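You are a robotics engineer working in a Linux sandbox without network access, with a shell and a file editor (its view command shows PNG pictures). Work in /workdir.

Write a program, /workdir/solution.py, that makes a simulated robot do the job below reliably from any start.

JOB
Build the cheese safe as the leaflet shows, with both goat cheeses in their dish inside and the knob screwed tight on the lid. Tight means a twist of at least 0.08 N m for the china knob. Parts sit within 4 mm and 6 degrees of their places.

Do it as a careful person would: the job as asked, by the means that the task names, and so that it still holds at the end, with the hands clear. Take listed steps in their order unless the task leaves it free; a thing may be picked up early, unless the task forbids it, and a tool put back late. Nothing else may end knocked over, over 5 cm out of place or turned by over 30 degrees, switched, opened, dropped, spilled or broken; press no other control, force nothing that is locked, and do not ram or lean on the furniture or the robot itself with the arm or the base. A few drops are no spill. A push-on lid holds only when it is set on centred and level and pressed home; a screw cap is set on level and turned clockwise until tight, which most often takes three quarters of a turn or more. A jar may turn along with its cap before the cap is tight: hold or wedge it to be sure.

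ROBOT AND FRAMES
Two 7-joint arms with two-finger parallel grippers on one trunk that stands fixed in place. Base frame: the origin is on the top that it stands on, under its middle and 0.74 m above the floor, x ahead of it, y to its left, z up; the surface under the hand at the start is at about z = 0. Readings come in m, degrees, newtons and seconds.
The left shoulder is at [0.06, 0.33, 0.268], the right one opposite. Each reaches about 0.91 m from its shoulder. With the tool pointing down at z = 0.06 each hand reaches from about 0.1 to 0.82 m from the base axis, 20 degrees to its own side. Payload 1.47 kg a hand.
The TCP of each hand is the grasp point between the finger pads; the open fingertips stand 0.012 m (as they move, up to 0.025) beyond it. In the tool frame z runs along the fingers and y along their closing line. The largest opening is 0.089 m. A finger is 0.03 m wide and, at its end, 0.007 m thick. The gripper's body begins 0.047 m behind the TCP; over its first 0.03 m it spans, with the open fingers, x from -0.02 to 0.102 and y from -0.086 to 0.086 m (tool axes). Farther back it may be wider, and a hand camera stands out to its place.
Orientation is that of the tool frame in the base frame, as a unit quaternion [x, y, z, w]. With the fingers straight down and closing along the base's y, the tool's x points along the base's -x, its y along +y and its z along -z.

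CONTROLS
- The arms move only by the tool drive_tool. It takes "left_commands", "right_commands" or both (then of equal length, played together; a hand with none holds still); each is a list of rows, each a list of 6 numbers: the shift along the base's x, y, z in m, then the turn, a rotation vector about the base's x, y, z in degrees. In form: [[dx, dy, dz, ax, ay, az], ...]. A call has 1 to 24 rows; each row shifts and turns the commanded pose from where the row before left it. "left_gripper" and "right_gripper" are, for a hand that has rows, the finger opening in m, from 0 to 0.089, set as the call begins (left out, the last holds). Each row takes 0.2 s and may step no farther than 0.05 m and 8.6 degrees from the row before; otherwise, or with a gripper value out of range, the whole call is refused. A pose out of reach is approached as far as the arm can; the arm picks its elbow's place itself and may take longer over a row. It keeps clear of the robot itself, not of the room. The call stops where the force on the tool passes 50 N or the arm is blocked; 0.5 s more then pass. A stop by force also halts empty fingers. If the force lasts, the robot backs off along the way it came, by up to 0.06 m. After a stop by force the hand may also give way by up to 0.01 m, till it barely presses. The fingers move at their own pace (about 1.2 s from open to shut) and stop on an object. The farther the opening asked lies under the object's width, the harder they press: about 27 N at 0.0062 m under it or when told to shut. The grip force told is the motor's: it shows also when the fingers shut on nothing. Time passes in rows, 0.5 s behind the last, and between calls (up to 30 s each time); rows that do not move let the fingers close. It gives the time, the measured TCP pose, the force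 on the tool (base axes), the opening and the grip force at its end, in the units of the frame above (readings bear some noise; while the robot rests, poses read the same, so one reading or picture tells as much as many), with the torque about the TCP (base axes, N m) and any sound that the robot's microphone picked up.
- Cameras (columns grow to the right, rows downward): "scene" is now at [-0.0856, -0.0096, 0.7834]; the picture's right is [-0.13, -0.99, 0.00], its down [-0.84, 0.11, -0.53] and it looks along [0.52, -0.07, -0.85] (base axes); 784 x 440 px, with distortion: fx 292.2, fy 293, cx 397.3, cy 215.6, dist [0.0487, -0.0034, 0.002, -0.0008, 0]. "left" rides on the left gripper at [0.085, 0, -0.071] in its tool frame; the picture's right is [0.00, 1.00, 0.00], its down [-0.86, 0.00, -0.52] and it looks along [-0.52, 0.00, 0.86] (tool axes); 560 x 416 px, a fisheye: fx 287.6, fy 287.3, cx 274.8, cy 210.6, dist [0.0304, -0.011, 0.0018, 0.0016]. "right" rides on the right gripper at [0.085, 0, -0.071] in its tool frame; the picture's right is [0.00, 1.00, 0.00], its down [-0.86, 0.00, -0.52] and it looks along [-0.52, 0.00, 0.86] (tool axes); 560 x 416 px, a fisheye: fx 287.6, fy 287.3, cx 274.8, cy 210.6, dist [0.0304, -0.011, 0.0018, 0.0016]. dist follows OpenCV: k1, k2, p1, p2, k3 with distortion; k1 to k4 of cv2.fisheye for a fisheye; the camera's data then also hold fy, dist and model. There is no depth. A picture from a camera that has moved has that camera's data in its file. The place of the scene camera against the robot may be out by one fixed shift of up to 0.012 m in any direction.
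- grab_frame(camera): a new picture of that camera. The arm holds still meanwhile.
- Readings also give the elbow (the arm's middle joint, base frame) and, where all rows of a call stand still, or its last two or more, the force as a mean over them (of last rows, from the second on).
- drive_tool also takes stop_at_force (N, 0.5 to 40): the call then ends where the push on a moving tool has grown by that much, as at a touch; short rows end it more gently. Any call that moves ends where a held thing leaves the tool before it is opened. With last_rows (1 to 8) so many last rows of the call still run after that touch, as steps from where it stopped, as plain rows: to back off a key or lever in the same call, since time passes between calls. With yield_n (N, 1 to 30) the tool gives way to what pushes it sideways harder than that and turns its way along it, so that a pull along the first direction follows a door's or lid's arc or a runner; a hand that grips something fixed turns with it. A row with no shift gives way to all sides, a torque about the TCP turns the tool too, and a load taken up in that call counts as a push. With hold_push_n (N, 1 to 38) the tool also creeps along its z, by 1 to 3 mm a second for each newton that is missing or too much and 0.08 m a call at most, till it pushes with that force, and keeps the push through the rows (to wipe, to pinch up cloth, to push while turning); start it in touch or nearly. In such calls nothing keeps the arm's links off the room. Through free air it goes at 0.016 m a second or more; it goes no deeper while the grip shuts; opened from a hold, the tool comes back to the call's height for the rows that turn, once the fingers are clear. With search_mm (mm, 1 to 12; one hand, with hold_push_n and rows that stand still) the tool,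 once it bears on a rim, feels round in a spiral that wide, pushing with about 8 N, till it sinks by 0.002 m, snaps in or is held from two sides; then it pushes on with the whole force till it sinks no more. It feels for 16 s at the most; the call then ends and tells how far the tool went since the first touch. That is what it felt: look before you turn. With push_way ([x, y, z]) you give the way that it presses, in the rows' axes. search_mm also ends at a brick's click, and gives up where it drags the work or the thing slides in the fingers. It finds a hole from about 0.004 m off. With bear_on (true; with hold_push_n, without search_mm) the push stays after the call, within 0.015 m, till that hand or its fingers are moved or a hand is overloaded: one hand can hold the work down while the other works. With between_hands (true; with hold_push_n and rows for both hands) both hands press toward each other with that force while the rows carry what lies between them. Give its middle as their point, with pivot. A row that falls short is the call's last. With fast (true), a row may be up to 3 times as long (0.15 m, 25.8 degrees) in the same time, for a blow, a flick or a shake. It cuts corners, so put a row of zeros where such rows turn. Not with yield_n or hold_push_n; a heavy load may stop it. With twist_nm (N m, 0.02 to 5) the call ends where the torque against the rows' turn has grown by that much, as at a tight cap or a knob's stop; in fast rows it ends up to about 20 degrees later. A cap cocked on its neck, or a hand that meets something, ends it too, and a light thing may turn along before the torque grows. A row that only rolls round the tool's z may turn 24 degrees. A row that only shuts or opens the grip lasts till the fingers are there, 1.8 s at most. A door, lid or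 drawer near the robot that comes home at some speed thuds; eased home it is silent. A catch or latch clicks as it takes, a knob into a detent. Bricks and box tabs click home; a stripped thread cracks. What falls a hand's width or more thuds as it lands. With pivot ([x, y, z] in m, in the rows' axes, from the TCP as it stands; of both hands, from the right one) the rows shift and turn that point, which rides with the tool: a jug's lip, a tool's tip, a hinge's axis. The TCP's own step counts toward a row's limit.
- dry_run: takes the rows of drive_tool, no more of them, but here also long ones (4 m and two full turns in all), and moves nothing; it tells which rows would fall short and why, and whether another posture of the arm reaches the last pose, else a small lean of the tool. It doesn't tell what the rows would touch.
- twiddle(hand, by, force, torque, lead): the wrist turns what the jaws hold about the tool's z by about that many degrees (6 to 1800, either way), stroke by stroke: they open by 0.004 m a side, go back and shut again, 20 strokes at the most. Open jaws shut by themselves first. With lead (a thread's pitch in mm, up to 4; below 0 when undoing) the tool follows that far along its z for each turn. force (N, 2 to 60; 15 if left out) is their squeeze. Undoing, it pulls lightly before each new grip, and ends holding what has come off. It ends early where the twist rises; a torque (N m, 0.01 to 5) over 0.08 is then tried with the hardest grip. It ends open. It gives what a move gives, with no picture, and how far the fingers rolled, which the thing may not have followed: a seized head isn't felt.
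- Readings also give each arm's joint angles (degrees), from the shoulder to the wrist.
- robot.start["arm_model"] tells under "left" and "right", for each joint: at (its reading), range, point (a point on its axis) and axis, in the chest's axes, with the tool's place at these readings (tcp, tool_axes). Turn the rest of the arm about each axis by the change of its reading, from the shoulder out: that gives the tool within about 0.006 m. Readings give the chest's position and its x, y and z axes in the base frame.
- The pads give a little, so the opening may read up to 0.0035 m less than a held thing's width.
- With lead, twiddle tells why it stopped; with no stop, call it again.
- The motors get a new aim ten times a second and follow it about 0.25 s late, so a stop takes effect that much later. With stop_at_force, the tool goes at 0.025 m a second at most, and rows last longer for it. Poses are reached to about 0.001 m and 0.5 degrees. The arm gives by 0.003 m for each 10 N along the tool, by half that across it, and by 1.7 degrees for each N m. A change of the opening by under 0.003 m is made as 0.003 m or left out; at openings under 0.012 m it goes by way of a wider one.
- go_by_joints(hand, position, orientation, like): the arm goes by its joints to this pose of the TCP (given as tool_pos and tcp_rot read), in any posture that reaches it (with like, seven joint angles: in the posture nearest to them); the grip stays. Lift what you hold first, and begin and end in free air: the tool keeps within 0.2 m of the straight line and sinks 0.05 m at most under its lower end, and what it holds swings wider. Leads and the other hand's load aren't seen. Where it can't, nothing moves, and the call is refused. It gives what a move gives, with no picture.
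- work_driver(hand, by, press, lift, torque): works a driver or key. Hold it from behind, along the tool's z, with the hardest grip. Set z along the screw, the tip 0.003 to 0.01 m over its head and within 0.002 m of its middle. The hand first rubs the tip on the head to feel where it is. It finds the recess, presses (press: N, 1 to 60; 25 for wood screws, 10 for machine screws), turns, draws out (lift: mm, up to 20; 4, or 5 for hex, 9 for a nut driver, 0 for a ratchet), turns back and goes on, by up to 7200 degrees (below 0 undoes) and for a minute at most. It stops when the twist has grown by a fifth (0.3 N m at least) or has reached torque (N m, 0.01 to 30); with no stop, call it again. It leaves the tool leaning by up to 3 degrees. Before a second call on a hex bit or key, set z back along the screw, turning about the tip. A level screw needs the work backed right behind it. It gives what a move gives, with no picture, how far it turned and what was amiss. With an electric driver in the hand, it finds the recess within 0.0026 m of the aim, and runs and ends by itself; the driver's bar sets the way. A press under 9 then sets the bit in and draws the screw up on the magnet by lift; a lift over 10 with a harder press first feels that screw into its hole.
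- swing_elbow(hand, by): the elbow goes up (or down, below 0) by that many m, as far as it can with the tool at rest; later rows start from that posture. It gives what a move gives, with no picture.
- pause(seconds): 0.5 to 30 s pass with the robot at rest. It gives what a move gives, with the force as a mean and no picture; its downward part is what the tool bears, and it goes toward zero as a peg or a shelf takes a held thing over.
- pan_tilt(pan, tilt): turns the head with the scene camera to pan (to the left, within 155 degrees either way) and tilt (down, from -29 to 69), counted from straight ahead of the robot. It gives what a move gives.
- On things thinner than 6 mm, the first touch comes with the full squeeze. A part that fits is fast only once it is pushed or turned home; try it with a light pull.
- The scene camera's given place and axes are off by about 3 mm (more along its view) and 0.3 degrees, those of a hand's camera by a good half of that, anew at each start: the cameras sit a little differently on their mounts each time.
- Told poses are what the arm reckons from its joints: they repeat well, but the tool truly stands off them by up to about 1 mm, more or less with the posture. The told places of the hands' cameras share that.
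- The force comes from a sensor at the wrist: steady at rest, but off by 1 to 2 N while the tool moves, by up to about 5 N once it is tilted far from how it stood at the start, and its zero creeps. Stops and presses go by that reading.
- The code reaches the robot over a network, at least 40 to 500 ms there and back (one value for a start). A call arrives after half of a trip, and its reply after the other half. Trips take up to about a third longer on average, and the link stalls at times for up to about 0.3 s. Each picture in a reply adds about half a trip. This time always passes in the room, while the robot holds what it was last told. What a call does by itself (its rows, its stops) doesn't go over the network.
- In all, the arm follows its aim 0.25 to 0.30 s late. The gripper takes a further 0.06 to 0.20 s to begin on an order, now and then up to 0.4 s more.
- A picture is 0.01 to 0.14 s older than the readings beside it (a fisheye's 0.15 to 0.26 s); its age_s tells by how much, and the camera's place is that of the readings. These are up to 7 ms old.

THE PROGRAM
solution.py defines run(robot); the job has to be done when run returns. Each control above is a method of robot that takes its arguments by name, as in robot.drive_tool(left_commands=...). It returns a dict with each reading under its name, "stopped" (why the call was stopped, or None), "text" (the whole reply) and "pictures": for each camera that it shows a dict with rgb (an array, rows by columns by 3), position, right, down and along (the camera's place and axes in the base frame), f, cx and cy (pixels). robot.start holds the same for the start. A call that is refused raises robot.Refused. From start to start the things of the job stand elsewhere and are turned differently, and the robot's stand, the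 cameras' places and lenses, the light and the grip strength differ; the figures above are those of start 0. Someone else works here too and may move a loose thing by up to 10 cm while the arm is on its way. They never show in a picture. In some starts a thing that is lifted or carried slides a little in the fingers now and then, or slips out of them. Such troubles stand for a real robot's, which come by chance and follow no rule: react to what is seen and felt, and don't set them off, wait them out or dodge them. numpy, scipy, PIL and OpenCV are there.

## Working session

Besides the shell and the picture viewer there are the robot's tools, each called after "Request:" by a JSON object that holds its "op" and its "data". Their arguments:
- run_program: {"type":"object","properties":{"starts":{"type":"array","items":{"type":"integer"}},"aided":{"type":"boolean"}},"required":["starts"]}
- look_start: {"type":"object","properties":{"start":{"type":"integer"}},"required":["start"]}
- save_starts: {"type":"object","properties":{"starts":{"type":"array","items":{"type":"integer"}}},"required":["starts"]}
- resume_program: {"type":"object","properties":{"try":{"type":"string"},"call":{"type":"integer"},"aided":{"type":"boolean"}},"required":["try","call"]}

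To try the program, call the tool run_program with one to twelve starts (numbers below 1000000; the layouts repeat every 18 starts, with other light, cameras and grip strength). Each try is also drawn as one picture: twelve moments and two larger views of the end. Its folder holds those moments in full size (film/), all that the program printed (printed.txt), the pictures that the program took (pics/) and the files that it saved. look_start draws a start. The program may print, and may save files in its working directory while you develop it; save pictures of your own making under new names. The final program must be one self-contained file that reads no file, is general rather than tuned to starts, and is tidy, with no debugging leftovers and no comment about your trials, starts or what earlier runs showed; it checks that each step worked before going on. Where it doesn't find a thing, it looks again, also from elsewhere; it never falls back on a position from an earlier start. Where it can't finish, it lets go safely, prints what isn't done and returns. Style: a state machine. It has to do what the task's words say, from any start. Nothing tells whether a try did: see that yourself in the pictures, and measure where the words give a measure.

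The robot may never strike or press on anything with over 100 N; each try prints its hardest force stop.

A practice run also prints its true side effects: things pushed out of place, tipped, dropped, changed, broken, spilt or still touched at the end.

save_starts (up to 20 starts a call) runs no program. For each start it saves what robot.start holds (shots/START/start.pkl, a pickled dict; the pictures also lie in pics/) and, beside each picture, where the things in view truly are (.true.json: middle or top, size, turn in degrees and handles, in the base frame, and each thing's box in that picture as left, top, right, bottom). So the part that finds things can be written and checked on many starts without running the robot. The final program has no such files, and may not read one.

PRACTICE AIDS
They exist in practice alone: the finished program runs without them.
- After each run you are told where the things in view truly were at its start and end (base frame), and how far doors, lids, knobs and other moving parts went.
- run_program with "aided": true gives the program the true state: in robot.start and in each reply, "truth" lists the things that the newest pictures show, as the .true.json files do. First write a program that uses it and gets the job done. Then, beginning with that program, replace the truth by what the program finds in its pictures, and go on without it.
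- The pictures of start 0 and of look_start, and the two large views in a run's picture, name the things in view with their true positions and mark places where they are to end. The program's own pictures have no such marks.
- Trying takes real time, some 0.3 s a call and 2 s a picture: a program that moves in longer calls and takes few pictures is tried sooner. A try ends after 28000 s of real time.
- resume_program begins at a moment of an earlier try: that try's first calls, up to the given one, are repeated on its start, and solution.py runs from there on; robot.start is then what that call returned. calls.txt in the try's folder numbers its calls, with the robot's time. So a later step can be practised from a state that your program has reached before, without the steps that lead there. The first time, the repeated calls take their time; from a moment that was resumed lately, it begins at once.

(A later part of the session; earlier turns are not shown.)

```bash
cd /workdir && cat dev/src/a_geom.py dev/src/b_shapes.py dev/src/f_arm.py
```

```text
"""Builds the cheese safe: dish, cheeses, posts, long panels, short panels, lid and knob.

The hand cameras find each part by its edges. A state machine takes the parts to their places in
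the leaflet's order and checks each move by sight and by touch before it goes on.
"""
import copy
from dataclasses import dataclass, field
from enum import Enum, auto
from itertools import product

import cv2
import numpy as np
from scipy.ndimage import maximum_filter1d
from scipy.spatial.transform import Rotation

MM = 1e-3
UP = np.array([0.0, 0.0, 1.0])


class Trouble(Exception):
    """Something did not go as it should."""


class OutOfReach(Trouble):
    """An arm cannot get to a pose."""


# ---------------------------------------------------------------- poses (4 x 4 matrices) and boxes

def unit(v):
    return v / (np.linalg.norm(v, axis=-1, keepdims=True) + 1e-12)


def frame(position=(0, 0, 0), rotation=np.eye(3)):
    pose = np.eye(4)
    pose[:3, :3], pose[:3, 3] = rotation, position
    return pose


def shift(x=0.0, y=0.0, z=0.0):
    return frame((x, y, z))


def turn(x=0.0, y=0.0, z=0.0):
    """A turn by a rotation vector in degrees."""
    return frame(rotation=cv2.Rodrigues(np.radians([x, y, z]))[0])


def nudge(step):
    """A small move, given in mm and degrees."""
    return shift(*np.multiply(step[:3], MM)) @ turn(*step[3:])


def inverse(pose):
    return frame(-pose[:3, :3].T @ pose[:3, 3], pose[:3, :3].T)


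def apply(pose, points):
    return points @ pose[:3, :3].T + pose[:3, 3]


def difference(start, end):
    """Shift (m) and rotation vector (degrees) that lead from one pose to another, in base axes."""
    rotation = Rotation.from_matrix(end[:3, :3] @ start[:3, :3].T)
    return np.r_[end[:3, 3] - start[:3, 3], rotation.as_rotvec(degrees=True)]


def moved(pose, step):
    return frame(pose[:3, 3] + step[:3], turn(*step[3:])[:3, :3] @ pose[:3, :3])


def apart(first, second):
    """Distance (m) and angle (degrees) between two poses."""
    step = difference(first, second)
    return np.linalg.norm(step[:3]), np.linalg.norm(step[3:])


def near(first, second, millimetres, degrees):
    distance, angle = apart(first, second)
    return distance < millimetres * MM and angle < degrees


def heading(pose):
    return np.degrees(np.arctan2(pose[1, 0], pose[0, 0]))


def tilt(pose):
    return np.degrees(np.arccos(np.clip(pose[2, 2], -1, 1)))


def box(middle, size):
    """A box as its pose and half sizes, from its middle and size in mm."""
    return shift(*np.multiply(middle, MM)), np.multiply(size, MM / 2)


def placed(pose, boxes, margin=0.0):
    return [(pose @ own, half + margin) for own, half in boxes]


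def corners(boxes):
    signs = np.array(list(product((-1, 1), repeat=3)))
    return np.vstack([apply(pose, signs * half) for pose, half in boxes])


def gap(first, second):
    """The least distance between two sets of boxes along separating axes; 0 or less if they meet."""
    if not first or not second:
        return np.inf
    (a, half_a), (b, half_b) = (map(np.array, zip(*boxes)) for boxes in (first, second))
    i, j = np.indices((len(a), len(b))).reshape(2, -1)
    axes_a, axes_b = a[i, :3, :3].transpose(0, 2, 1), b[j, :3, :3].transpose(0, 2, 1)
    across = unit(np.cross(axes_a[:, :, None], axes_b[:, None]).reshape(-1, 9, 3))
    axes = np.concatenate([axes_a, axes_b, across], 1)
    spans = (np.abs(axes @ (b[j, :3, 3:] - a[i, :3, 3:]))
             - np.abs(axes @ a[i, :3, :3]) @ half_a[i, :, None]
             - np.abs(axes @ b[j, :3, :3]) @ half_b[j, :, None])
    return spans.max(1).min()


def hidden(eye, points, boxes):
    """Which points lie behind one of the boxes, as seen from the eye."""
    behind = np.zeros(len(points), bool)
    for pose, half in boxes:
        start = (eye - pose[:3, 3]) @ pose[:3, :3]
        rays = (points - eye) @ pose[:3, :3] + 1e-12
        low, high = (-half - start) / rays, (half - start) / rays
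        enter, leave = np.minimum(low, high).max(1), np.maximum(low, high).min(1)
        behind |= (enter < leave) & (enter < 1) & (leave > 0)
    return behind


# ---------------------------------------------------------------- shapes (measures in mm)

def rectangle(length, width, x=0, y=0):
    return np.array([(-1, -1), (1, -1), (1, 1), (-1, 1)]) * (length / 2, width / 2) + (x, y)


def circle(radius, x=0, count=48):
    angles = np.linspace(0, 2 * np.pi, count, endpoint=False)
    return np.c_[x + radius * np.cos(angles), radius * np.sin(angles)]


def loop(outline, z):
    points = np.c_[outline, np.full(len(outline), z)]
    return list(zip(points, np.roll(points, -1, 0)))


def uprights(outline, low, high):
    return [(np.r_[point, low], np.r_[point, high]) for point in outline]


def prism(outline, low, high):
    return loop(outline, low) + loop(outline, high) + uprights(outline, low, high)


class Angular:
    """A thing that shows fixed edges. Points are spaced along them, with at least so many on each."""

    def __init__(self, edges, boxes, spacing, least=1):
        points, tangents = [], []
        for start, end in edges:
            count = max(least, int(np.linalg.norm(end - start) / spacing) - 1)
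            points += list(np.linspace(start, end, count + 2)[1:-1] * MM)
            tangents += [unit(end - start)] * count
        self.points, self.tangents, self.boxes = np.array(points), np.array(tangents), boxes
        self.hull = corners(boxes)

    def outline(self, pose, picture):
        """Points on the edges that face the camera, with their directions, in the thing's frame."""
        own = placed(pose, self.boxes, -0.05 * MM)
        seen = ~hidden(picture.eye, apply(pose, self.points), own)
        return self.points[seen], self.tangents[seen]


class Round:
    """A turned thing, made of convex pieces that are given as (radius, height) pairs."""

    def __init__(self, pieces, boxes):
        self.pieces = [np.vstack([np.c_[circle(radius), np.full(48, z)] for radius, z in piece]) * MM
                       for piece in pieces]
        self.boxes, self.hull = boxes, np.vstack(self.pieces)

    def outline(self, pose, picture):
        """Points on the silhouette, with their directions, in the thing's frame."""
        flat = [picture.project(apply(pose, piece)).astype(np.float32) for piece in self.pieces]
        hulls = [cv2.convexHull(pixels, returnPoints=False)[:, 0] for pixels in flat]
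        points, tangents = [], []
        for k, (piece, hull) in enumerate(zip(self.pieces, hulls)):
            ring = piece[np.r_[hull, hull[0]]]
            length = np.r_[0, np.cumsum(np.linalg.norm(np.diff(ring, axis=0), axis=1))]
            even = np.linspace(0, length[-1], 60, endpoint=False)
            ring = np.stack([np.interp(even, length, values) for values in ring.T], 1)
            others = [flat[n][hulls[n]] for n in range(len(flat)) if n != k]
            free = [all(cv2.pointPolygonTest(other, tuple(pixel), False) < 0 for other in others)
                    for pixel in picture.project(apply(pose, ring))]
            points.append(ring[free])
            tangents.append(unit(np.roll(ring, -1, 0) - np.roll(ring, 1, 0))[free])
        return np.vstack(points), np.vstack(tangents)


def drum(diameter, low, high):
    """Boxes that together come close to a cylinder."""
    plank = [box((0, 0, (low + high) / 2), (diameter, 0.41 * diameter, high - low))]
    return [placed(turn(z=angle), plank)[0] for angle in (0, 45, 90, 135)]


def board_shape():
    return Angular(loop(rectangle(310, 260), 10), [box((0, 0, 5), (310, 260, 10))], 6)


def base_shape():
    edges = loop(rectangle(196, 156), 26) + loop(rectangle(119, 59), 26)
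    for x, y in MORTISES:
        edges += loop(rectangle(21, 21, x, y), 26)
    return Angular(edges, [box((0, 0, 13), (196, 156, 26))], 3)


def dish_shape():
    edges = prism(rectangle(116, 56), 0, 16) + loop(circle(25, -28), 16) + loop(circle(25, 28), 16)
    return Angular(edges, [box((0, 0, 8), (116, 56, 16))], 3)


def cheese_shape():
    upper = [(21.3, 29.5), (20.7, 31.8), (19.1, 33.4), (16.8, 34)]
    return Round([upper + [(22, 17)] + [(radius, 34 - z) for radius, z in upper]], drum(44, 0, 34))


def knob_shape():
    head, neck = [(9.7, 13.5), (15, 18), (15, 28), (14, 30), (12, 31)], [(9.7, 0), (9.7, 13.5)]
    return Round([head, neck], drum(30, 16, 31) + drum(19, 0, 16))


def post_shape():
    """A square post with grooves along its +x and +y faces."""
    section = np.array([(-10, -10), (10, -10), (10, -3.5), (5, -3.5), (5, 3.5), (10, 3.5),
                        (10, 10), (3.5, 10), (3.5, 5), (-3.5, 5), (-3.5, 10), (-10, 10)])
    edges = loop(section, 0) + loop(section, 115) + uprights(section[np.abs(section).max(1) == 10], 0, 115)
    return Angular(edges, [box((0, 0, 57.5), (20, 20, 115))], 6, 4)


def panel_shape(length):
    """A frame with gauze in it; its bevels make it look a little thinner than it is."""
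    window = [(np.r_[x0, y, z0], np.r_[x1, y, z1]) for y in (-2.75, 2.75)
              for (x0, z0, _), (x1, z1, _) in loop(rectangle(length - 26, 69, 0, 47.5), 0)]
    return Angular(prism(rectangle(length, 5.5), 0, 95) + window, [box((0, 0, 47.5), (length, 5.5, 95))], 7, 6)


def lid_shape():
    """The lid, from the underside of its plug up; the stud stands on top."""
    boxes = [box((0, 0, 12), (188, 148, 8)), box((0, 0, 4), (142, 102, 8)), box((0, 0, 22), (6, 6, 12))]
    return Angular(loop(rectangle(188, 148), 16), boxes, 3)


def fingertip(opening):
    """How far the fingertips stand beyond the TCP at this opening, in m."""
    return np.sqrt(0.055 ** 2 - (opening / 2 - 0.009) ** 2) - 0.030


def finger_boxes(opening):
    tip, inner = fingertip(opening) / MM, opening / 2 / MM
    parts = ((30, inner, inner + 7, 0, 19), (30, inner, inner + 13, 18, 45), (36, max(inner - 6, 6), inner + 38, 42, 68))
    return [box((0, side * (near + far) / 2, tip - (front + back) / 2), (width, far - near, back - front))
            for side in (-1, 1) for width, near, far, front, back in parts]


def hand_boxes(opening):
    return finger_boxes(opening) + HAND_BODY


# Palm, camera, the gripper's body and the wrist, in the tool's frame.
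HAND_BODY = [box((0, 0, -62), (44, 172, 30)), box((62, 0, -85), (84, 50, 76)),
             box((0, 0, -125), (84, 130, 100)), box((0, 0, -235), (100, 100, 120))]
MORTISES = [(-75, -55), (75, -55), (75, 55), (-75, 55)]
DOWN = turn(y=180)
STANDING, OVERTURNED = np.eye(4), turn(x=180)
LYING = turn(x=90)


# ---------------------------------------------------------------- an arm

def camera_pose(data):
    axes = np.array([data["right"], data["down"], data["along"]]).T
    return frame(data["position"], Rotation.from_matrix(axes).as_matrix())


class Arm:
    """One arm: where it is told to be (aim), where it is (pose), and what it feels and sees."""

    STILL = np.zeros(6)

    def __init__(self, robot, side):
        self.robot, self.side, self.shoulder = robot, side, SHOULDERS[side]
        self.outward = np.sign(self.shoulder[1])
        self.call(robot.pause, seconds=0.5)
        self.aim, self.parked, self.beyond = self.pose, False, []
        data = robot.grab_frame(camera=side)["pictures"][side]
        self.told_mount = self.mount = inverse(self.pose) @ camera_pose(data)

    def call(self, control, **arguments):
        try:
            reply = control(**arguments)
        except self.robot.Refused as refusal:
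            raise Trouble(f"a move was refused ({refusal})") from refusal
        rotation = Rotation.from_quat(reply[f"{self.side}_tcp_rot"]).as_matrix()
        self.pose = frame(reply[f"{self.side}_tool_pos"], rotation)
        self.lift = reply[f"{self.side}_force"][2]
        self.width, self.squeeze = reply[f"{self.side}_grip_width"], reply[f"{self.side}_grasp_force"]
        return reply

    def look(self):
        data = self.robot.grab_frame(camera=self.side)["pictures"][self.side]
        self.pose = camera_pose(data) @ inverse(self.told_mount)
        return Picture(data, self.pose, self.mount, self.width)

    def drive(self, rows, opening=None, guard=None):
        """Plays rows. With a guard (N) it may end at a touch, and tells whether it did."""
        options = {} if guard is None else {"stop_at_force": guard}
        if opening is not None:
            options[f"{self.side}_gripper"] = float(opening * MM)
        self.parked = False
        for first in range(0, len(rows), 24):
            batch = np.array(rows[first:first + 24])
            reply = self.call(self.robot.drive_tool, **{f"{self.side}_commands": batch.tolist()}, **options)
            if reply["stopped"]:
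                self.aim = self.pose
                if guard is None or "left the tool" in reply["stopped"]:
                    raise Trouble(reply["stopped"])
                return True
            for row in batch:
                self.aim = moved(self.aim, row)
            if not near(self.pose, self.aim, *((2, 1.5) if "out of reach" in reply["text"] else (12, 6))):
                self.beyond.append(self.aim)
                self.aim = self.pose
                raise OutOfReach(f"the {self.side} hand did not get where it was sent")
        return False

    def follow(self, poses, step=30, rest=3, **options):
        """Goes through the poses in steps of so many mm, and comes to rest."""
        rows = []
        for start, end in zip([self.aim, *poses], poses):
            distance, angle = apart(start, end)
            count = int(np.ceil(max(distance / (step * MM), angle / 8.4) - 1e-3))
            rows += [difference(start, end) / max(count, 1)] * count
        return self.drive(rows + [self.STILL] * rest, **options)

    def steer(self, pose, **options):
        """Goes to a pose in free air and makes up for what it misses it by; tells whether it touched something."""
        for _ in range(3):
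            if self.follow([pose], **options):
                return True
            self.aim = moved(self.aim, 0.7 * difference(self.aim, self.pose))
            if near(self.pose, pose, 1, 0.5):
                break
        return False

    def grip(self, opening):
        self.drive([self.STILL] * 2, opening)

    def feel(self, distance, limit):
        """Goes down so many mm, one at a time, till the tool is borne up by that force."""
        for _ in range(round(distance)):
            if self.lift > limit:
                break
            self.drive([np.array([0, 0, -MM, 0, 0, 0]), self.STILL])

    def reaches(self, poses):
        rows = [difference(start, end).tolist() for start, end in zip([self.aim, *poses], poses)]
        try:
            return "fall short" not in self.robot.dry_run(**{f"{self.side}_commands": rows})["text"]
        except self.robot.Refused:
            return False

    def unwind(self):
        """Takes up its plain posture where it stands."""
        bearing = -self.outward * self.polar(self.aim)[1]
        self.call(self.robot.go_by_joints, hand=self.side, position=self.aim[:3, 3].tolist(),
                  orientation=Rotation.from_matrix(self.aim[:3, :3]).as_quat().tolist(),
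                  like=[float(bearing), 0, 0, 100, 0, 80, 0])

    def prepare(self, pose):
        """Makes sure that it can go on to a pose nearby, if need be in another posture."""
        if not self.reaches([pose]):
            self.unwind()
            if not self.reaches([pose]):
                self.beyond.append(pose)
                raise OutOfReach(f"the {self.side} hand cannot reach its goal")

    def twiddle(self, **arguments):
        reply = self.call(self.robot.twiddle, hand=self.side, **arguments)
        self.aim = self.pose
        return reply

    def polar(self, pose):
        """A tool pose as radius and bearing from the shoulder, height, yaw from that bearing, and lean."""
        x, y = pose[:2, 3] - self.shoulder
        bearing = np.degrees(np.arctan2(y, x))
        lean = unit(np.cross(pose[:3, 2], UP)) * (180 - tilt(pose))
        yaw = heading(turn(*-lean) @ pose @ DOWN)
        return np.r_[np.hypot(x, y), bearing, pose[2, 3], (yaw - bearing) % 360, apply(turn(z=-yaw), lean)[:2]]

    def unpolar(self, radius, bearing, height, yaw=180, *lean):
        return shift(*self.shoulder, height) @ turn(z=bearing) @ shift(radius) @ turn(z=yaw) @ turn(*lean) @ DOWN
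```

```bash
cd /workdir && cat dev/src/c_vision.py dev/src/d_world.py
```

```text
# ---------------------------------------------------------------- seeing

class Picture:
    """A hand camera's fisheye picture, with the tool's pose and the camera's mount on it."""

    def __init__(self, data, tool, mount, opening):
        self.rgb = np.asarray(data["rgb"], np.float32)
        self.logarithm = np.log(cv2.GaussianBlur(self.rgb, (0, 0), 0.7) + 25)
        self.focal, self.middle = np.array([data["f"], data["fy"]]), np.array([data["cx"], data["cy"]])
        self.lens = [*data["dist"][::-1], 1]
        self.tool = tool
        self.set_pose(tool @ mount)
        rows, columns = np.indices(self.rgb.shape[:2])
        inside = np.hypot(columns - self.middle[0], rows - self.middle[1]) < 1.04 * self.focal[0]
        inside &= rows - self.middle[1] < np.where(abs(columns - self.middle[0]) < 14, 0.61, 0.57) * self.focal[1]
        self.clear = np.zeros(rows.shape, np.uint8)
        self.clear[6:-6, 6:-6] = inside[6:-6, 6:-6]
        for finger in placed(tool, finger_boxes(opening), 1.5 * MM):
            shadow = cv2.convexHull(self.project(corners([finger])).astype(np.int32))
            cv2.fillConvexPoly(self.clear, shadow, 0)

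    def set_pose(self, pose):
        self.pose, self.eye = pose, pose[:3, 3]

    def from_pose(self, pose):
        other = copy.copy(self)
        other.set_pose(pose)
        return other

    def project(self, points):
        local = (points - self.eye) @ self.pose[:3, :3]
        radius = np.hypot(local[..., 0], local[..., 1]) + 1e-12
        angle = np.minimum(np.arctan2(radius, local[..., 2]), 1.5)
        bent = angle * np.polyval(self.lens, angle * angle)
        return local[..., :2] * (bent / radius)[..., None] * self.focal + self.middle

    def shows(self, pixels):
        return sample(self.clear, pixels, cv2.INTER_NEAREST) > 0

    def edges(self, shape, pose, blinds):
        """The shape's visible edge points and directions, in its own frame."""
        points, tangents = shape.outline(pose, self)
        if not len(points):
            return points, tangents
        world = apply(pose, points)
        seen = self.shows(self.project(world)[None])[0] & ~hidden(self.eye, world, blinds)
        return points[seen], tangents[seen]

    def across(self, pose, points, tangents):
        """Where edge points fall in the picture, and the direction across the edge there."""
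        pixels = self.project(apply(pose, points))
        along = unit(self.project(apply(pose, points + tangents * MM)) - pixels)
        return pixels, along[:, ::-1] * (1, -1)


def sample(image, pixels, interpolation=cv2.INTER_LINEAR):
    return cv2.remap(image, pixels.astype(np.float32), None, interpolation)


def trace(picture, shape, pose, blinds, reach):
    """Seeks each edge point within some pixels across its edge: points, pixels, normals, weights."""
    points, tangents = picture.edges(shape, pose, blinds)
    if not len(points):
        return points, np.zeros((0, 2)), np.zeros((0, 2)), np.zeros(0)
    pixels, normals = picture.across(pose, points, tangents)
    steps = np.arange(-reach - 1, reach + 1.1, 0.5)
    lines = pixels[:, None] + steps[:, None] * normals[:, None]
    along = (normals[:, ::-1] * (1, -1))[:, None]
    profile = sum(sample(picture.rgb, lines + k * along, cv2.INTER_CUBIC) for k in (-1, 0, 1)) / 3
    slope = np.linalg.norm(profile[:, 2:] - profile[:, :-2], axis=2)
    before, middle, after, steps = slope[:, :-2], slope[:, 1:-1], slope[:, 2:], steps[2:-2]
    merit = ((middle >= before) & (middle >= after)) * np.sqrt(middle) * np.exp(-0.5 * (steps / reach) ** 2)
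    best = np.arange(len(points)), merit.argmax(1)
    bend = before[best] - 2 * middle[best] + after[best] - 1e-6
    offsets = steps[best[1]] + 0.25 * np.clip((before[best] - after[best]) / bend, -1, 1)
    weights = (merit[best] > 0) * np.clip(middle[best] / 20, 0, 1) ** 2
    return points, pixels + offsets[:, None] * normals, normals, weights


def agreement(shape, pose, pictures, blinds=()):
    """The share of the shape's visible edge that the pictures show at this pose; None if it is hidden."""
    scores = []
    for picture in pictures:
        points, pixels, normals, weights = trace(picture, shape, pose, blinds, 3)
        misses = ((picture.project(apply(pose, points)) - pixels) * normals).sum(1)
        scores += list(weights * np.exp(-(misses / 0.8) ** 2))
    return np.mean(scores) if len(scores) >= 25 else None


def fit(shape, pose, pictures, doubt, blinds=(), about=None, reaches=(5, 3, 2, 1.5), mount_doubt=()):
    """Moves a pose till the shape's edges lie on those in the pictures.

    The doubts (mm and degrees, in the thing's axes or those of about) say how far off the pose may
    be. With mount_doubt the camera's mount is adjusted as well. Returns the pose and that adjustment.
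    """
    about = pose if about is None else about
    doubt, own = np.r_[doubt, mount_doubt] + 1e-4, inverse(about) @ pose
    change = np.zeros(len(doubt))

    def state(change):
        views = [p.from_pose(p.pose @ nudge(change[6:])) for p in pictures] if mount_doubt else pictures
        return about @ nudge(change[:6]) @ own, views

    def misses(change, traces):
        now, views = state(change)
        return np.concatenate([((view.project(apply(now, points)) - pixels) * normals).sum(1)
                               for view, (points, pixels, normals, _) in zip(views, traces)])

    for reach in reaches:
        now, views = state(change)
        traces = [trace(view, shape, now, blinds, reach) for view in views]
        strength = np.concatenate([found[3] for found in traces])
        miss = misses(change, traces)
        slopes = np.stack([misses(change + step, traces) - miss
                           for step in 0.01 * np.eye(len(doubt))], 1) / 0.01
        step = np.zeros(len(doubt))
        for power in (0.5, 1, 1):
            weights = strength / (1 + ((miss + slopes @ step) / (0.25 * reach)) ** 2) ** power
            normal = slopes.T @ (slopes * weights[:, None]) + np.diag(doubt ** -2)
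            step = -np.linalg.solve(normal, slopes.T @ (weights * miss) + change / doubt ** 2)
        change += step
    return state(change)[0], change[6:]


def fit_edge_on(shape, pose, picture):
    """Moves a held panel in its own plane till its corners and joints lie on marks in the picture."""
    image, end = cv2.blur(picture.logarithm, (5, 1)), shape.hull[:, 0].max() / MM
    before, after = np.roll(image, 2, 0) - image, np.roll(image, -2, 0) - image
    steps = np.linalg.norm(cv2.Sobel(image, -1, 0, 1), axis=2)
    lines = 2 * (np.minimum(abs(before), abs(after)) * (before * after > 0)).sum(2)
    steps, lines = (marks / (maximum_filter1d(marks, 5, 0) + 0.25) for marks in (steps, lines))
    x, z, pitch = np.meshgrid(np.arange(-5, 5.1, 0.25), np.arange(-8, 26, 0.5), np.arange(-12, 12.1, 0.25))
    cos, sin = np.cos(np.radians(pitch)), np.sin(np.radians(pitch))
    merit = -0.1 * (np.abs(x) / 2 + np.abs(z) / 5 + np.abs(pitch) / 2)
    for (marks, along), side, height in product(((steps, end), (lines, end - 13)), (-1, 1), (0, 95)):
        mark = apply(pose, np.array([[side * along, 0, height]]) * MM)
        if not hidden(picture.eye, mark, placed(pose, shape.boxes, -0.05 * MM))[0]:
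            bevel = marks is steps and np.linalg.norm(mark - picture.eye) < 0.1
            marks = maximum_filter1d(marks, 5 if bevel else 1, 0) * picture.clear
            a, b, c = apply(inverse(picture.tool), mark[0])
            local = np.stack([a * cos + c * sin + x * MM, np.full(x.shape, b), c * cos - a * sin + z * MM], -1)
            merit += sample(marks, picture.project(apply(picture.tool, local)).reshape(len(x), -1, 2)).reshape(x.shape)
    best = np.unravel_index(merit.argmax(), merit.shape)
    return picture.tool @ nudge((x[best], 0, z[best], 0, pitch[best], 0)) @ inverse(picture.tool) @ pose


class Overview:
    """The edges of several pictures, laid over each other on level planes."""

    CELL, DIRECTIONS = 2 * MM, 12
    XS, YS = np.arange(-0.04, 0.70, CELL), np.arange(-0.66, 0.62, CELL)

    def __init__(self, pictures):
        self.pictures, self.planes = pictures, {}

    def plane(self, height):
        """One map of edge strength for each direction across an edge."""
        level = round(height / 0.004)
        if level not in self.planes:
            grid = np.stack(np.broadcast_arrays(self.XS[:, None], self.YS, level * 0.004), -1)
            angles = np.linspace(0, np.pi, self.DIRECTIONS, endpoint=False)
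            total, views = np.zeros((self.DIRECTIONS, *grid.shape[:2]), np.float32), 0.1
            for picture in self.pictures:
                pixels = picture.project(grid)
                flat = sample(picture.logarithm, pixels)
                dx, dy = cv2.Sobel(flat, -1, 0, 1, scale=0.25), cv2.Sobel(flat, -1, 1, 0, scale=0.25)
                xx, xy, yy = (np.einsum("ijk,ijk->ij", a, b) for a, b in ((dx, dx), (dx, dy), (dy, dy)))
                weight = np.float32(picture.shows(pixels) * unit(picture.eye - grid)[..., 2] ** 4)
                weight *= weight > 0.15
                strength = (xx + yy) / (xx + yy + 0.12 ** 2)
                for k, angle in enumerate(np.float32(2 * angles)):
                    match = ((xx - yy) * np.cos(angle) + 2 * xy * np.sin(angle)) / (xx + yy + 1e-9)
                    total[k] += weight * cv2.dilate(strength * np.maximum(match, 0) ** 3, np.ones((3, 3)))
                views = views + weight
            self.planes[level] = total / views
        return self.planes[level]

    def guesses(self, shape, rest, period, count):
        """The likeliest poses of a thing that rests like this, turned about the vertical."""
        above = self.pictures[0].from_pose(shift(z=0.5) @ DOWN)
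        points, tangents = shape.outline(rest, above)
        points, tangents = apply(rest, points), tangents @ rest[:3, :3].T
        top = np.flatnonzero(points[:, 2] > points[:, 2].max() - 4 * MM)
        top = top[np.linspace(0, len(top) - 1, min(len(top), 48)).astype(int)]
        points, tangents = points[top], tangents[top]
        size = np.hypot(points[:, 0], points[:, 1]).max() / self.CELL
        border, maps = int(size) + 2, self.plane(points[:, 2].mean())
        rows, columns = maps.shape[1:]
        maps = np.pad(maps, ((0, 0), (border, border), (border, border)))
        best, best_yaw = np.zeros((rows, columns), np.float32), np.zeros((rows, columns))
        for yaw in np.linspace(0, period, int(np.radians(period) * size / 2) + 1, endpoint=False):
            cells = np.round(apply(turn(z=yaw), points)[:, :2] / self.CELL).astype(int) + border
            angles = np.arctan2(tangents[:, 1], tangents[:, 0]) + np.radians(yaw + 90)
            score = np.zeros((rows, columns), np.float32)
            for (i, j), k in zip(cells, np.round(angles / np.pi * self.DIRECTIONS).astype(int)):
                score += maps[k % self.DIRECTIONS, i:i + rows, j:j + columns]
            np.copyto(best_yaw, yaw, where=score > best)
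            np.maximum(best, score, out=best)
        poses = []
        for _ in range(count):
            i, j = np.unravel_index(best.argmax(), best.shape)
            poses.append((best[i, j] / len(points), shift(self.XS[i], self.YS[j]) @ turn(z=best_yaw[i, j]) @ rest))
            cv2.circle(best, (int(j), int(i)), 8, 0, -1)
        return poses


# ---------------------------------------------------------------- the parts and their places

@dataclass(eq=False)
class Kind:
    """A kind of thing, and how it is held and put in. Measures are in mm and degrees."""
    name: str
    shape: object
    count: int
    period: int             # it looks the same after this turn about its axis; 0 if it is round
    rests: tuple            # how it may stand or lie, the usual way first
    flip: object = None     # a turn upside down that leaves it looking the same
    ways: int = 180         # the turn from one way of gripping it to the next
    pinch: float = 0        # where the pads bear, above its foot
    reach: float = 0        # how far the fingertips go beyond that
    width: float = 0        # its width between the pads
    closing: float = 0      # the opening to ask for to hold it
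    depth: float = 0        # how far it sinks into its place
    play: float = 0         # how far it can shift in its place

    def turns(self, pose):
        return [pose @ turn(z=angle) for angle in range(0, 360, self.period or 30)]

    def flips(self, pose):
        return [pose] if self.flip is None else [pose, pose @ self.flip]

    def likeness(self, pose, other):
        """Of the poses that cannot be told from this one, the one that is turned most like the other."""
        poses = [turned for flipped in self.flips(pose) for turned in self.turns(flipped)]
        if not self.period:
            poses = [flipped @ turn(z=heading(inverse(flipped) @ other)) for flipped in self.flips(pose)]
        return min(poses, key=lambda candidate: apart(candidate, other)[1])


BOARD = Kind("board", board_shape(), 2, 180, (STANDING,))
BASE = Kind("base", base_shape(), 1, 180, (STANDING,))
DISH = Kind("dish", dish_shape(), 1, 180, (STANDING,),
            pinch=11, reach=4, width=56, closing=50, depth=5, play=3)
CHEESE = Kind("cheese", cheese_shape(), 2, 0, (STANDING, turn(y=25), turn(y=90)), shift(z=34 * MM) @ OVERTURNED,
              ways=30, pinch=17, reach=7, width=44, closing=41.8, depth=7, play=6)
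POST = Kind("post", post_shape(), 4, 360, (STANDING, turn(x=90), turn(x=-90)),
            shift(z=115 * MM) @ turn(z=90) @ OVERTURNED,
            ways=90, pinch=88, reach=12, width=20, closing=12, depth=20, play=1)
LONG_PANEL, SHORT_PANEL = (
    Kind(name, panel_shape(length), 2, 180, (STANDING, LYING), shift(z=95 * MM) @ OVERTURNED,
         pinch=83, reach=14, width=6, closing=0, depth=95, play=1)
    for name, length in (("long panel", 138), ("short panel", 98)))
LID = Kind("lid", lid_shape(), 1, 180, (STANDING,),
           ways=30, pinch=23, reach=5, width=6, closing=0, depth=8, play=2)
KNOB = Kind("knob", knob_shape(), 1, 0, (STANDING, OVERTURNED, turn(y=75), turn(y=105)),
            ways=30, pinch=22, reach=8, width=30, closing=24, depth=4.7, play=3)

KINDS = (BOARD, BASE, LID, DISH, LONG_PANEL, SHORT_PANEL, POST, CHEESE, KNOB)
PANELS = (LONG_PANEL, SHORT_PANEL)
THREAD = 7.3 * MM           # the knob's place is where it sits on the stud; screwing takes it this far down


@dataclass
class Place:
    kind: Kind
    pose: np.ndarray        # in the base's frame
    supports: tuple = ()    # the places of the parts that hold it; none where the base does


# In the leaflet's order.
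PLACES = ([Place(DISH, nudge((0, 0, 21, 0, 0, 0)))]
          + [Place(CHEESE, nudge((x, 0, 30, 0, 0, 0)), (0,)) for x in (-28, 28)]
          + [Place(POST, nudge((x, y, 6, 0, 0, 90 * k))) for k, (x, y) in enumerate(MORTISES)]
          + [Place(LONG_PANEL, nudge((0, y, 26, 0, 0, 0)), posts) for y, posts in ((-55, (3, 4)), (55, (5, 6)))]
          + [Place(SHORT_PANEL, nudge((x, 0, 26, 0, 0, 90)), posts) for x, posts in ((-75, (3, 6)), (75, (4, 5)))]
          + [Place(LID, nudge((0, 0, 113, 0, 0, 0)), (3, 4, 5, 6)), Place(KNOB, shift(z=129 * MM + THREAD), (11,))])

SHOULDERS = {"left": np.array([0.06, 0.33]), "right": np.array([0.06, -0.33])}
TABLE = [box((300, 0, -50), (2000, 2000, 100))]
TRUNK = drum(100, 0, 400) + [column for x, y in SHOULDERS.values()
                             for column in placed(shift(x, y), drum(126, 0, 15) + drum(96, 0, 400))]


@dataclass(eq=False)
class Thing:
    kind: Kind
    pose: np.ndarray
    place: int = None       # its index in PLACES, once it sits there

    def boxes(self, margin=0.0):
        return placed(self.pose, self.kind.shape.boxes, margin)

    def middle(self):
        own = self.kind.shape.hull
        return apply(self.pose, (own.min(0) + own.max(0)) / 2)

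    def heights(self):
        return apply(self.pose, self.kind.shape.hull)[:, 2]


class World:
    """What is known of the things on the table."""

    def __init__(self):
        self.things, self.keep_out = [], []

    def without(self, thing):
        other = copy.copy(self)
        other.things = [known for known in self.things if known is not thing]
        return other

    def all(self, kind):
        return [thing for thing in self.things if thing.kind is kind]

    def missing(self):
        return [kind for kind in KINDS if len(self.all(kind)) < kind.count]

    def at(self, place):
        return next((thing for thing in self.things if thing.place == place), None)

    def open_places(self):
        return [place for place in range(len(PLACES)) if not self.at(place)]

    def supports(self, place):
        """The things that hold a part in this place."""
        things = [self.at(other) for other in PLACES[place].supports]
        return things if things and all(things) else self.all(BASE)

    def pose_of(self, place):
        """Where a place is, going by the things that hold a part there."""
        things, pose = self.supports(place), PLACES[place].pose
        if things[0].kind is BASE:
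            return things[0].pose @ pose
        if len(things) == 1:
            return things[0].pose @ inverse(PLACES[things[0].place].pose) @ pose
        seen = np.array([complex(*thing.pose[:2, 3]) for thing in things])
        meant = np.array([complex(*PLACES[thing.place].pose[:2, 3]) for thing in things])
        angle = np.angle(np.vdot(meant - meant.mean(), seen))
        origin = seen.mean() - meant.mean() * np.exp(1j * angle)
        return shift(origin.real, origin.imag) @ turn(z=np.degrees(angle)) @ pose

    def assign(self, thing):
        """Notes in which place a thing sits, if in any."""
        thing.place = None
        for place in self.open_places():
            if PLACES[place].kind is thing.kind:
                goal = self.pose_of(place)
                pose = thing.kind.likeness(thing.pose, goal)
                miss = difference(goal, pose)
                if thing.kind is KNOB:
                    miss[2] -= np.clip(miss[2], -THREAD, 0)
                if np.linalg.norm(miss[:3]) < 4 * MM and np.linalg.norm(miss[3:]) < 6:
                    thing.pose, thing.place = pose, place

    def boxes(self, *without):
        return [own for thing in self.things if thing not in without for own in thing.boxes()]

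    def blinds(self, thing):
        """What may hide this thing's edges."""
        return [own for other in self.things if other is not thing and other.kind not in (BOARD, BASE, DISH)
                for own in other.boxes(0.5 * MM)]

    def move(self, thing, pose):
        """Notes a thing's new pose; the base takes along all that sits in it."""
        if thing.kind is BASE:
            for other in self.things:
                if other.place is not None:
                    other.pose = pose @ inverse(thing.pose) @ other.pose
        thing.pose = pose

    def fence(self):
        """Keeps the hands off what lies behind the boards, and off the leaflet behind the lid's board."""
        board = min(self.all(BOARD), key=lambda thing: apart(thing.pose, self.all(LID)[0].pose)[0])
        edge = BOARD.likeness(board.pose, STANDING) @ shift(0.165)
        self.keep_out = (placed(edge, [box((150, 0, 35), (300, 1200, 70))])
                         + placed(edge @ turn(y=15), [box((100, -70, 150), (200, 500, 300))]))
```

```bash
cd /workdir && cat dev/src/e_search.py dev/src/g_plan.py tmp/dbg.py
```

```text
# ---------------------------------------------------------------- finding things

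SEEN = 0.4                  # the least agreement at which a thing counts as seen
STILL_THERE = 0.32          # the same for a thing that is known to be there
SEEN_CLOSE = 0.25           # the same in a single picture close up
USUAL_LEVELS = {BOARD: (0,), BASE: (0,), LID: (0.022,)}
LEVELS = (0.010, 0, 0.026, 0.038, 0.129)


def measure(world, thing, pictures, doubt=(4, 4, 1.5), lean=0, blinds=(), reaches=(5, 3, 2, 1.5)):
    """Fits a thing to the pictures; lean is the doubt about its lean. Gives its pose and agreement."""
    shape, blinds = thing.kind.shape, world.blinds(thing) + list(blinds)
    spin = 3 if thing.kind.period else lean
    pose = fit(shape, thing.pose, pictures, (*doubt, lean, lean, spin), blinds, frame(thing.middle()), reaches)[0]
    return pose, agreement(shape, pose, pictures, blinds)


def attitudes(thing):
    """Other ways in which a thing at this spot may stand, lie or lean, each with the doubt about its lean."""
    kind = thing.kind
    if kind.period:
        return [] if kind in (BOARD, BASE) else [(thing.pose, 12)]
    found = []
    for rest in kind.rests:
        upright = abs(rest[2, 2]) > 0.999
        for bearing in range(0, 360, 360 if upright else 60):
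            pose = turn(z=bearing) @ rest
            found.append((frame(thing.middle() - Thing(kind, pose).middle()) @ pose, 0 if upright else 12))
    return found


def settle(world, thing, pictures):
    """Gives a thing the attitude that best explains the pictures, and tells its agreement."""
    best, others = (0, 0, thing.pose), world.boxes(thing) + TABLE
    for pose, lean in [(thing.pose, 0)] + attitudes(thing):
        trial = Thing(thing.kind, pose)
        for _ in range(2 if lean else 1):
            trial.pose, score = measure(world.without(thing), trial, pictures, (4, 4, 4 if lean else 1.5), lean)
        contact = gap(trial.boxes(), others)
        if score and contact > -5 * MM and (thing.kind.period or contact < 4 * MM):
            best = max(best, (score - 0.1 * (lean > 0), score, trial.pose), key=lambda entry: entry[0])
    thing.pose = best[2]
    if not thing.kind.period and 1 < tilt(thing.pose) < 179:
        axis = thing.pose[:3, 2]
        thing.pose = frame(thing.pose[:3, 3]) @ turn(z=np.degrees(np.arctan2(axis[1], axis[0]))) @ turn(y=tilt(thing.pose))
    return best[1]


def seek(world, kind, overview, rests, levels):
    """Adds to the world the missing things of a kind that the pictures show resting like this."""
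    pictures, guesses = overview.pictures, []
    for rest, level in product(rests, levels):
        rest = shift(z=level - Thing(kind, rest).heights().min()) @ rest
        for _, pose in overview.guesses(kind.shape, rest, kind.period, 3 * kind.count + 4):
            thing = Thing(kind, pose)
            if gap(thing.boxes(), world.boxes()) > -12 * MM:
                thing.pose, score = measure(world, thing, pictures)
                guesses.append((score or 0, thing))
    shortlist = []
    for _, thing in sorted(guesses, key=lambda entry: -entry[0]):
        if all(apart(thing.pose, other.pose)[0] > 4 * MM for other in shortlist):
            shortlist.append(thing)
    scores = [(settle(world, thing, pictures), thing) for thing in shortlist[:2 * kind.count + 3]]
    for score, thing in sorted(scores, key=lambda entry: -entry[0]):
        if score >= SEEN and len(world.all(kind)) < kind.count and gap(thing.boxes(), world.boxes()) > -5 * MM:
            world.things.append(thing)


def take_stock(world, pictures, kinds=KINDS):
    """Checks the known things against the pictures, and seeks those that have gone or are unknown."""
    overview = Overview(pictures)
    for kind in kinds:
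        for thing in world.all(kind):
            pose, score = measure(world, thing, pictures)
            if score is not None and score >= STILL_THERE:
                world.move(thing, pose)
            elif score is not None:
                world.things.remove(thing)
        usual = USUAL_LEVELS.get(kind, LEVELS[:2])
        for rests, levels in ((kind.rests[:1], usual), (kind.rests, LEVELS)):
            if len(world.all(kind)) < kind.count:
                seek(world, kind, overview, rests if kind.period else rests[:1], levels)


def calibrate(arm, world, pictures):
    """Works out where the camera truly sits on the hand, from several views of the level base."""
    base = world.all(BASE)[0]
    for reaches in ((8, 5, 3, 2), (2, 1.5)):
        views = [picture.from_pose(picture.tool @ arm.mount) for picture in pictures]
        level = shift(*base.pose[:2, 3]) @ turn(z=heading(base.pose))
        base.pose, change = fit(BASE.shape, level, views, (5, 5, 0, 0, 0, 2), world.blinds(base),
                                reaches=reaches, mount_doubt=(2, 2, 2, 0.3, 0.3, 0.3))
        arm.mount = arm.mount @ nudge(change)
    for picture in pictures:
        picture.set_pose(picture.tool @ arm.mount)


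# ---------------------------------------------------------------- planning

CLEARANCE = 30 * MM
HOLDERS = [box((300, 0, 0), (2000, 2000, 50))]      # holders and clips stand about this high


@dataclass
class Job:
    """The move of one thing."""
    arm: Arm
    thing: Thing
    grip: np.ndarray        # the tool's pose in the thing's frame
    opening: float          # how many mm the fingers are open on the way to it and from it
    goal: np.ndarray
    place: int              # None where the thing is only set down
    depth: float            # how many mm it sinks in at the goal

    def boxes(self):
        """The hand with its load, in the tool's frame."""
        return hand_boxes(self.opening * MM) + placed(inverse(self.grip), self.thing.kind.shape.boxes)


def cleared(pose, boxes, obstacles):
    """The pose, raised till the boxes that ride on it are well clear of the obstacles."""
    while (lack := CLEARANCE - gap(placed(pose, boxes), obstacles)) > 0 and pose[2, 3] < 0.45:
        pose = shift(z=np.clip(lack, 5 * MM, CLEARANCE)) @ pose
    return pose


def route(arm, start, end, boxes, obstacles):
    """Poses that lead up from the start, out from the trunk and round the shoulder, to over the end."""
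    keys = [arm.polar(pose) for pose in (start, start, end, end)]
    for key, pose in ((keys[1], start), (keys[2], end)):
        key[:2] = arm.polar(shift(max(pose[0, 3], 0.29), pose[1, 3]) @ DOWN)[:2]
    line = [keys[0]]
    for first, second in zip(keys, keys[1:]):
        radius, bearing, _, yaw, *lean = second - first
        length = np.hypot(radius, np.radians(bearing) * max(first[0], second[0]))
        count = np.ceil(max(length / 0.04, (abs(bearing + yaw) + np.linalg.norm(lean)) / 13) - 1e-3)
        line += list(np.linspace(first, second, int(count) + 1)[1:])
    line = np.array(line)
    heights = [cleared(arm.unpolar(*point), boxes, obstacles + HOLDERS)[2, 3] for point in line]
    heights = maximum_filter1d(heights, 3)
    line[:, 2] = np.minimum(np.maximum.accumulate(heights), np.maximum.accumulate(heights[::-1])[::-1])
    return [arm.unpolar(*point) for point in line]


def thinned(path):
    return [path[k] for k in np.unique(np.linspace(0, len(path) - 1, 10).round().astype(int))]


def grips(kind):
    """The tool's poses on a thing, in its frame, each with an opening and a penalty for a poorer hold."""
    holds = ((0, 0, kind.reach, 18), (1, 7, 4, 18), (1, -7, 4, 18), (2, 0, kind.reach, 9), (3, 0, 0, 18), (4, 0, 1, 8))
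    for way, pitch, (penalty, aside, reach, spare) in product(range(0, 360, kind.ways), range(-150, 151, 15), holds):
        grip = shift(z=kind.pinch * MM) @ turn(z=way) @ DOWN @ turn(y=pitch)
        yield penalty, grip @ shift(aside * MM, 0, reach * MM - fingertip(kind.width * MM)), kind.width + spare


def strain(arm, tool):
    """How awkward a tool pose is for an arm; infinite if it is plainly out of reach."""
    lean = 180 - tilt(tool)
    wrist = np.linalg.norm(tool[:2, 3] - 0.27 * tool[:2, 2] - arm.shoulder)
    yaw = abs(arm.polar(tool)[3] - 180)
    if lean > 62 or yaw > 165 or not 0.2 < wrist < 0.73 or any(near(tool, pose, 15, 10) for pose in arm.beyond):
        return np.inf
    return lean / 12 + (yaw / 130) ** 2 + 2 * wrist + 50 * max(0.24 - wrist, 0) + 30 * max(wrist - 0.6, 0)


def has_room(world, job, pose):
    """Whether the hand, open or shut, is free when the job's thing is in this pose."""
    kind, tool = job.thing.kind, pose @ job.grip
    others = world.boxes(job.thing) + TABLE + TRUNK + world.keep_out
    fingers = finger_boxes(job.opening * MM) + finger_boxes(kind.width * MM)
    return (gap(placed(tool, fingers), others) > 1.4 * MM
            and gap(placed(tool, HAND_BODY), others + placed(pose, kind.shape.boxes)) > 6 * MM)


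def jobs(world, arms, things, goals):
    """The ways of taking one of the things to one of the goals, the easiest first."""
    kind, options = things[0].kind, []
    for arm, thing, (penalty, grip, opening) in product(arms, things, grips(kind)):
        axial = grip[2, 2] < -0.999 and np.allclose(grip[:2, 3], 0)
        for pose in kind.flips(thing.pose):
            first = penalty + strain(arm, pose @ grip)
            for place, goal in goals if first < np.inf else ():
                if axial or kind is not KNOB or place is None:
                    job = Job(arm, thing, grip, opening, goal, place, 0 if place is None else kind.depth)
                    options.append((first + strain(arm, goal @ grip), pose, job))
    known = {}
    for cost, pose, job in sorted(options, key=lambda option: option[0]):
        if cost == np.inf:
            return
        for end in (pose, job.goal):
            key = landmark(end @ job.grip), job.opening
            if key not in known:
                known[key] = has_room(world, job, end)
            if not known[key]:
                break
        else:
            yield pose, job


def landmark(pose):
    """A key that is the same for poses that are all but the same."""
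    return tuple(np.round(np.r_[pose[:3, 3] / (2 * MM), pose[:3, :3].ravel() * 20]).astype(int))


def free_spots(world, thing, arms):
    """For each arm the roomiest spots on the table near the thing, where it can be gripped anew."""
    others, spots = world.boxes(thing) + TRUNK + world.keep_out, []
    for x, y in product(np.arange(0.14, 0.5, 0.03), np.arange(-0.55, 0.43, 0.03)):
        room = gap([box((x / MM, y / MM, 20), (30, 30, 40))], others)
        if room > 20 * MM:
            spots.append((0.05 * apart(shift(x, y), thing.pose)[0] - min(room, 0.07), x, y))
    chosen = set()
    for arm in arms:
        near = [(x, y) for _, x, y in sorted(spots) if 0.27 < np.linalg.norm((x, y) - arm.shoulder) < 0.65]
        chosen.update(near[:1] + [spot for spot in near if np.linalg.norm(np.subtract(spot, near[0])) > 0.1][:1])
    return sorted(chosen)



# ---- development logging
import functools
np.set_printoptions(suppress=True, linewidth=200, precision=1)
_T = [0]; _N = [0]; _C = [0]; _B = [None]
_F = open('log.txt', 'w')
_print = print
def log(*a): _print(*a, file=_F, flush=True)
def print(*a):
    log('>> t=%.0f c%d' % (_T[0], _C[0]), *a)
    s = ' '.join(map(str, a))
    if 'is in place' not in s: _print('t=%.0f' % _T[0], s[:110])
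def _wrap(cls, name, after):
    f = getattr(cls, name)
    @functools.wraps(f)
    def g(self, *a, **k):
        r = f(self, *a, **k); after(self, r, *a, **k); return r
    setattr(cls, name, g)
def _mm(d): return np.r_[d[:3] * 1000, d[3:]]
_S = np.array([1000, 1, 1000, 1, 1, 1])
def _call(self, r, control, **k):
    _T[0] = r['time']; self.force = np.array(r[self.side + '_force']); self.joints = r[self.side + '_joint angles']
    snd = [l[:200] for l in r['text'].split('\n') if 'heard' in l or 'out of reach' in l]
    if r['stopped'] or snd: log('   !', r['time'], (r['stopped'] or '')[:75], snd, self.pose[:3, 3] * 1000)
    if 'lead' in k: log('   twiddle', [l for l in r['text'].split('\n') if not l.startswith(('left_', 'right_', 'chest', 'head'))], self.pose[:3, 3] * 1000)
_wrap(Arm, 'call', _call)
def _look(self, r): _N[0] += 1
_wrap(Arm, 'look', _look)
def _grip(self, r, opening):
    if self.squeeze > 0.5 or opening < 50 and opening not in (24, 38, 48): log('   grip %.1f -> w %.1f F %.1f' % (opening, self.width * 1000, self.squeeze))
_wrap(Arm, 'grip', _grip)
_measure = measure; _M = [None]
def measure(*a, **k):
    _M[0] = _measure(*a, **k); return _M[0]
def _see(self, thing, picture, _f=Builder.see):
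    before = thing.pose
    try: return _f(self, thing, picture)
    finally: log('   see %s #%d %.2f' % (thing.kind.name, _N[0], -1 if _M[0][1] is None else _M[0][1]), _mm(difference(before, _M[0][0])))
Builder.see = _see
def _load(self, picture, _f=Builder.see_load):
    g = self.job.grip; _f(self, picture); j = self.job
    log('   load #%d %.2f' % (_N[0], agreement(j.thing.kind.shape, j.thing.pose, [picture]) or -1), _mm(difference(inverse(g), inverse(j.grip))), 'w %.1f F %.1f' % (j.arm.width * 1000, j.arm.squeeze))
Builder.see_load = _load
def _feel(self, r, distance, limit):
    b = _B[0]; j = b.job; d = _mm(difference(np.eye(4), inverse(j.goal) @ self.pose @ inverse(j.grip)))
    log('   feel r%d' % b.rounds, 'touch' if self.lift > limit else 'free', d, 'F', self.force, 'lim %.1f' % limit, 't', _T[0])
_wrap(Arm, 'feel', _feel)
def _choose(self, r):
    j = self.job
    if r is State.APPROACH:
        log('JOB t=%.0f c%d' % (_T[0], _C[0]), j.arm.side, j.thing.kind.name, j.thing.middle() * 1000, 'tilt %.0f' % tilt(j.thing.pose), '-> place', j.place, j.goal[:3, 3] * 1000, 'pick', j.arm.polar(j.thing.pose @ j.grip) * _S, 'put', j.arm.polar(j.goal @ j.grip) * _S)
_wrap(Builder, 'choose', _choose)
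def _survey(self, r):
    log('SURVEY t=%.0f c%d #%d' % (_T[0], _C[0], _N[0]), '; '.join('%s %s t%d' % (t.kind.name[:5], (t.middle() * 1000).round().astype(int), tilt(t.pose)) for t in self.world.things if t.place is None), 'placed', sorted(t.place for t in self.world.things if t.place is not None), [k.name for k in self.world.missing()])
    import pickle; pickle.dump(({a.side: a.mount for a in self.arms}, [(t.kind.name, t.pose, t.place) for t in self.world.things]), open('world%d.pkl' % _N[0], 'wb'))
_wrap(Builder, 'survey', _survey)
def _reaches(self, r, poses):
    if not r: log('   unreachable', self.side, len(poses), self.polar(poses[-1]) * _S, _LAST[0][:170])
_wrap(Arm, 'reaches', _reaches)
_LAST = ['']
class _Robot:
    def __init__(self, robot): self._r = robot; self.Refused = robot.Refused; self.start = robot.start
    def __getattr__(self, name):
        def f(**k):
            _C[0] += 1
            try: r = getattr(self._r, name)(**k)
            except self.Refused as e: _LAST[0] = 'refused %s' % e; raise
            _LAST[0] = r['text']; return r
        return f
def run(robot):
    _B[0] = Builder(_Robot(robot)); _B[0].run()
```

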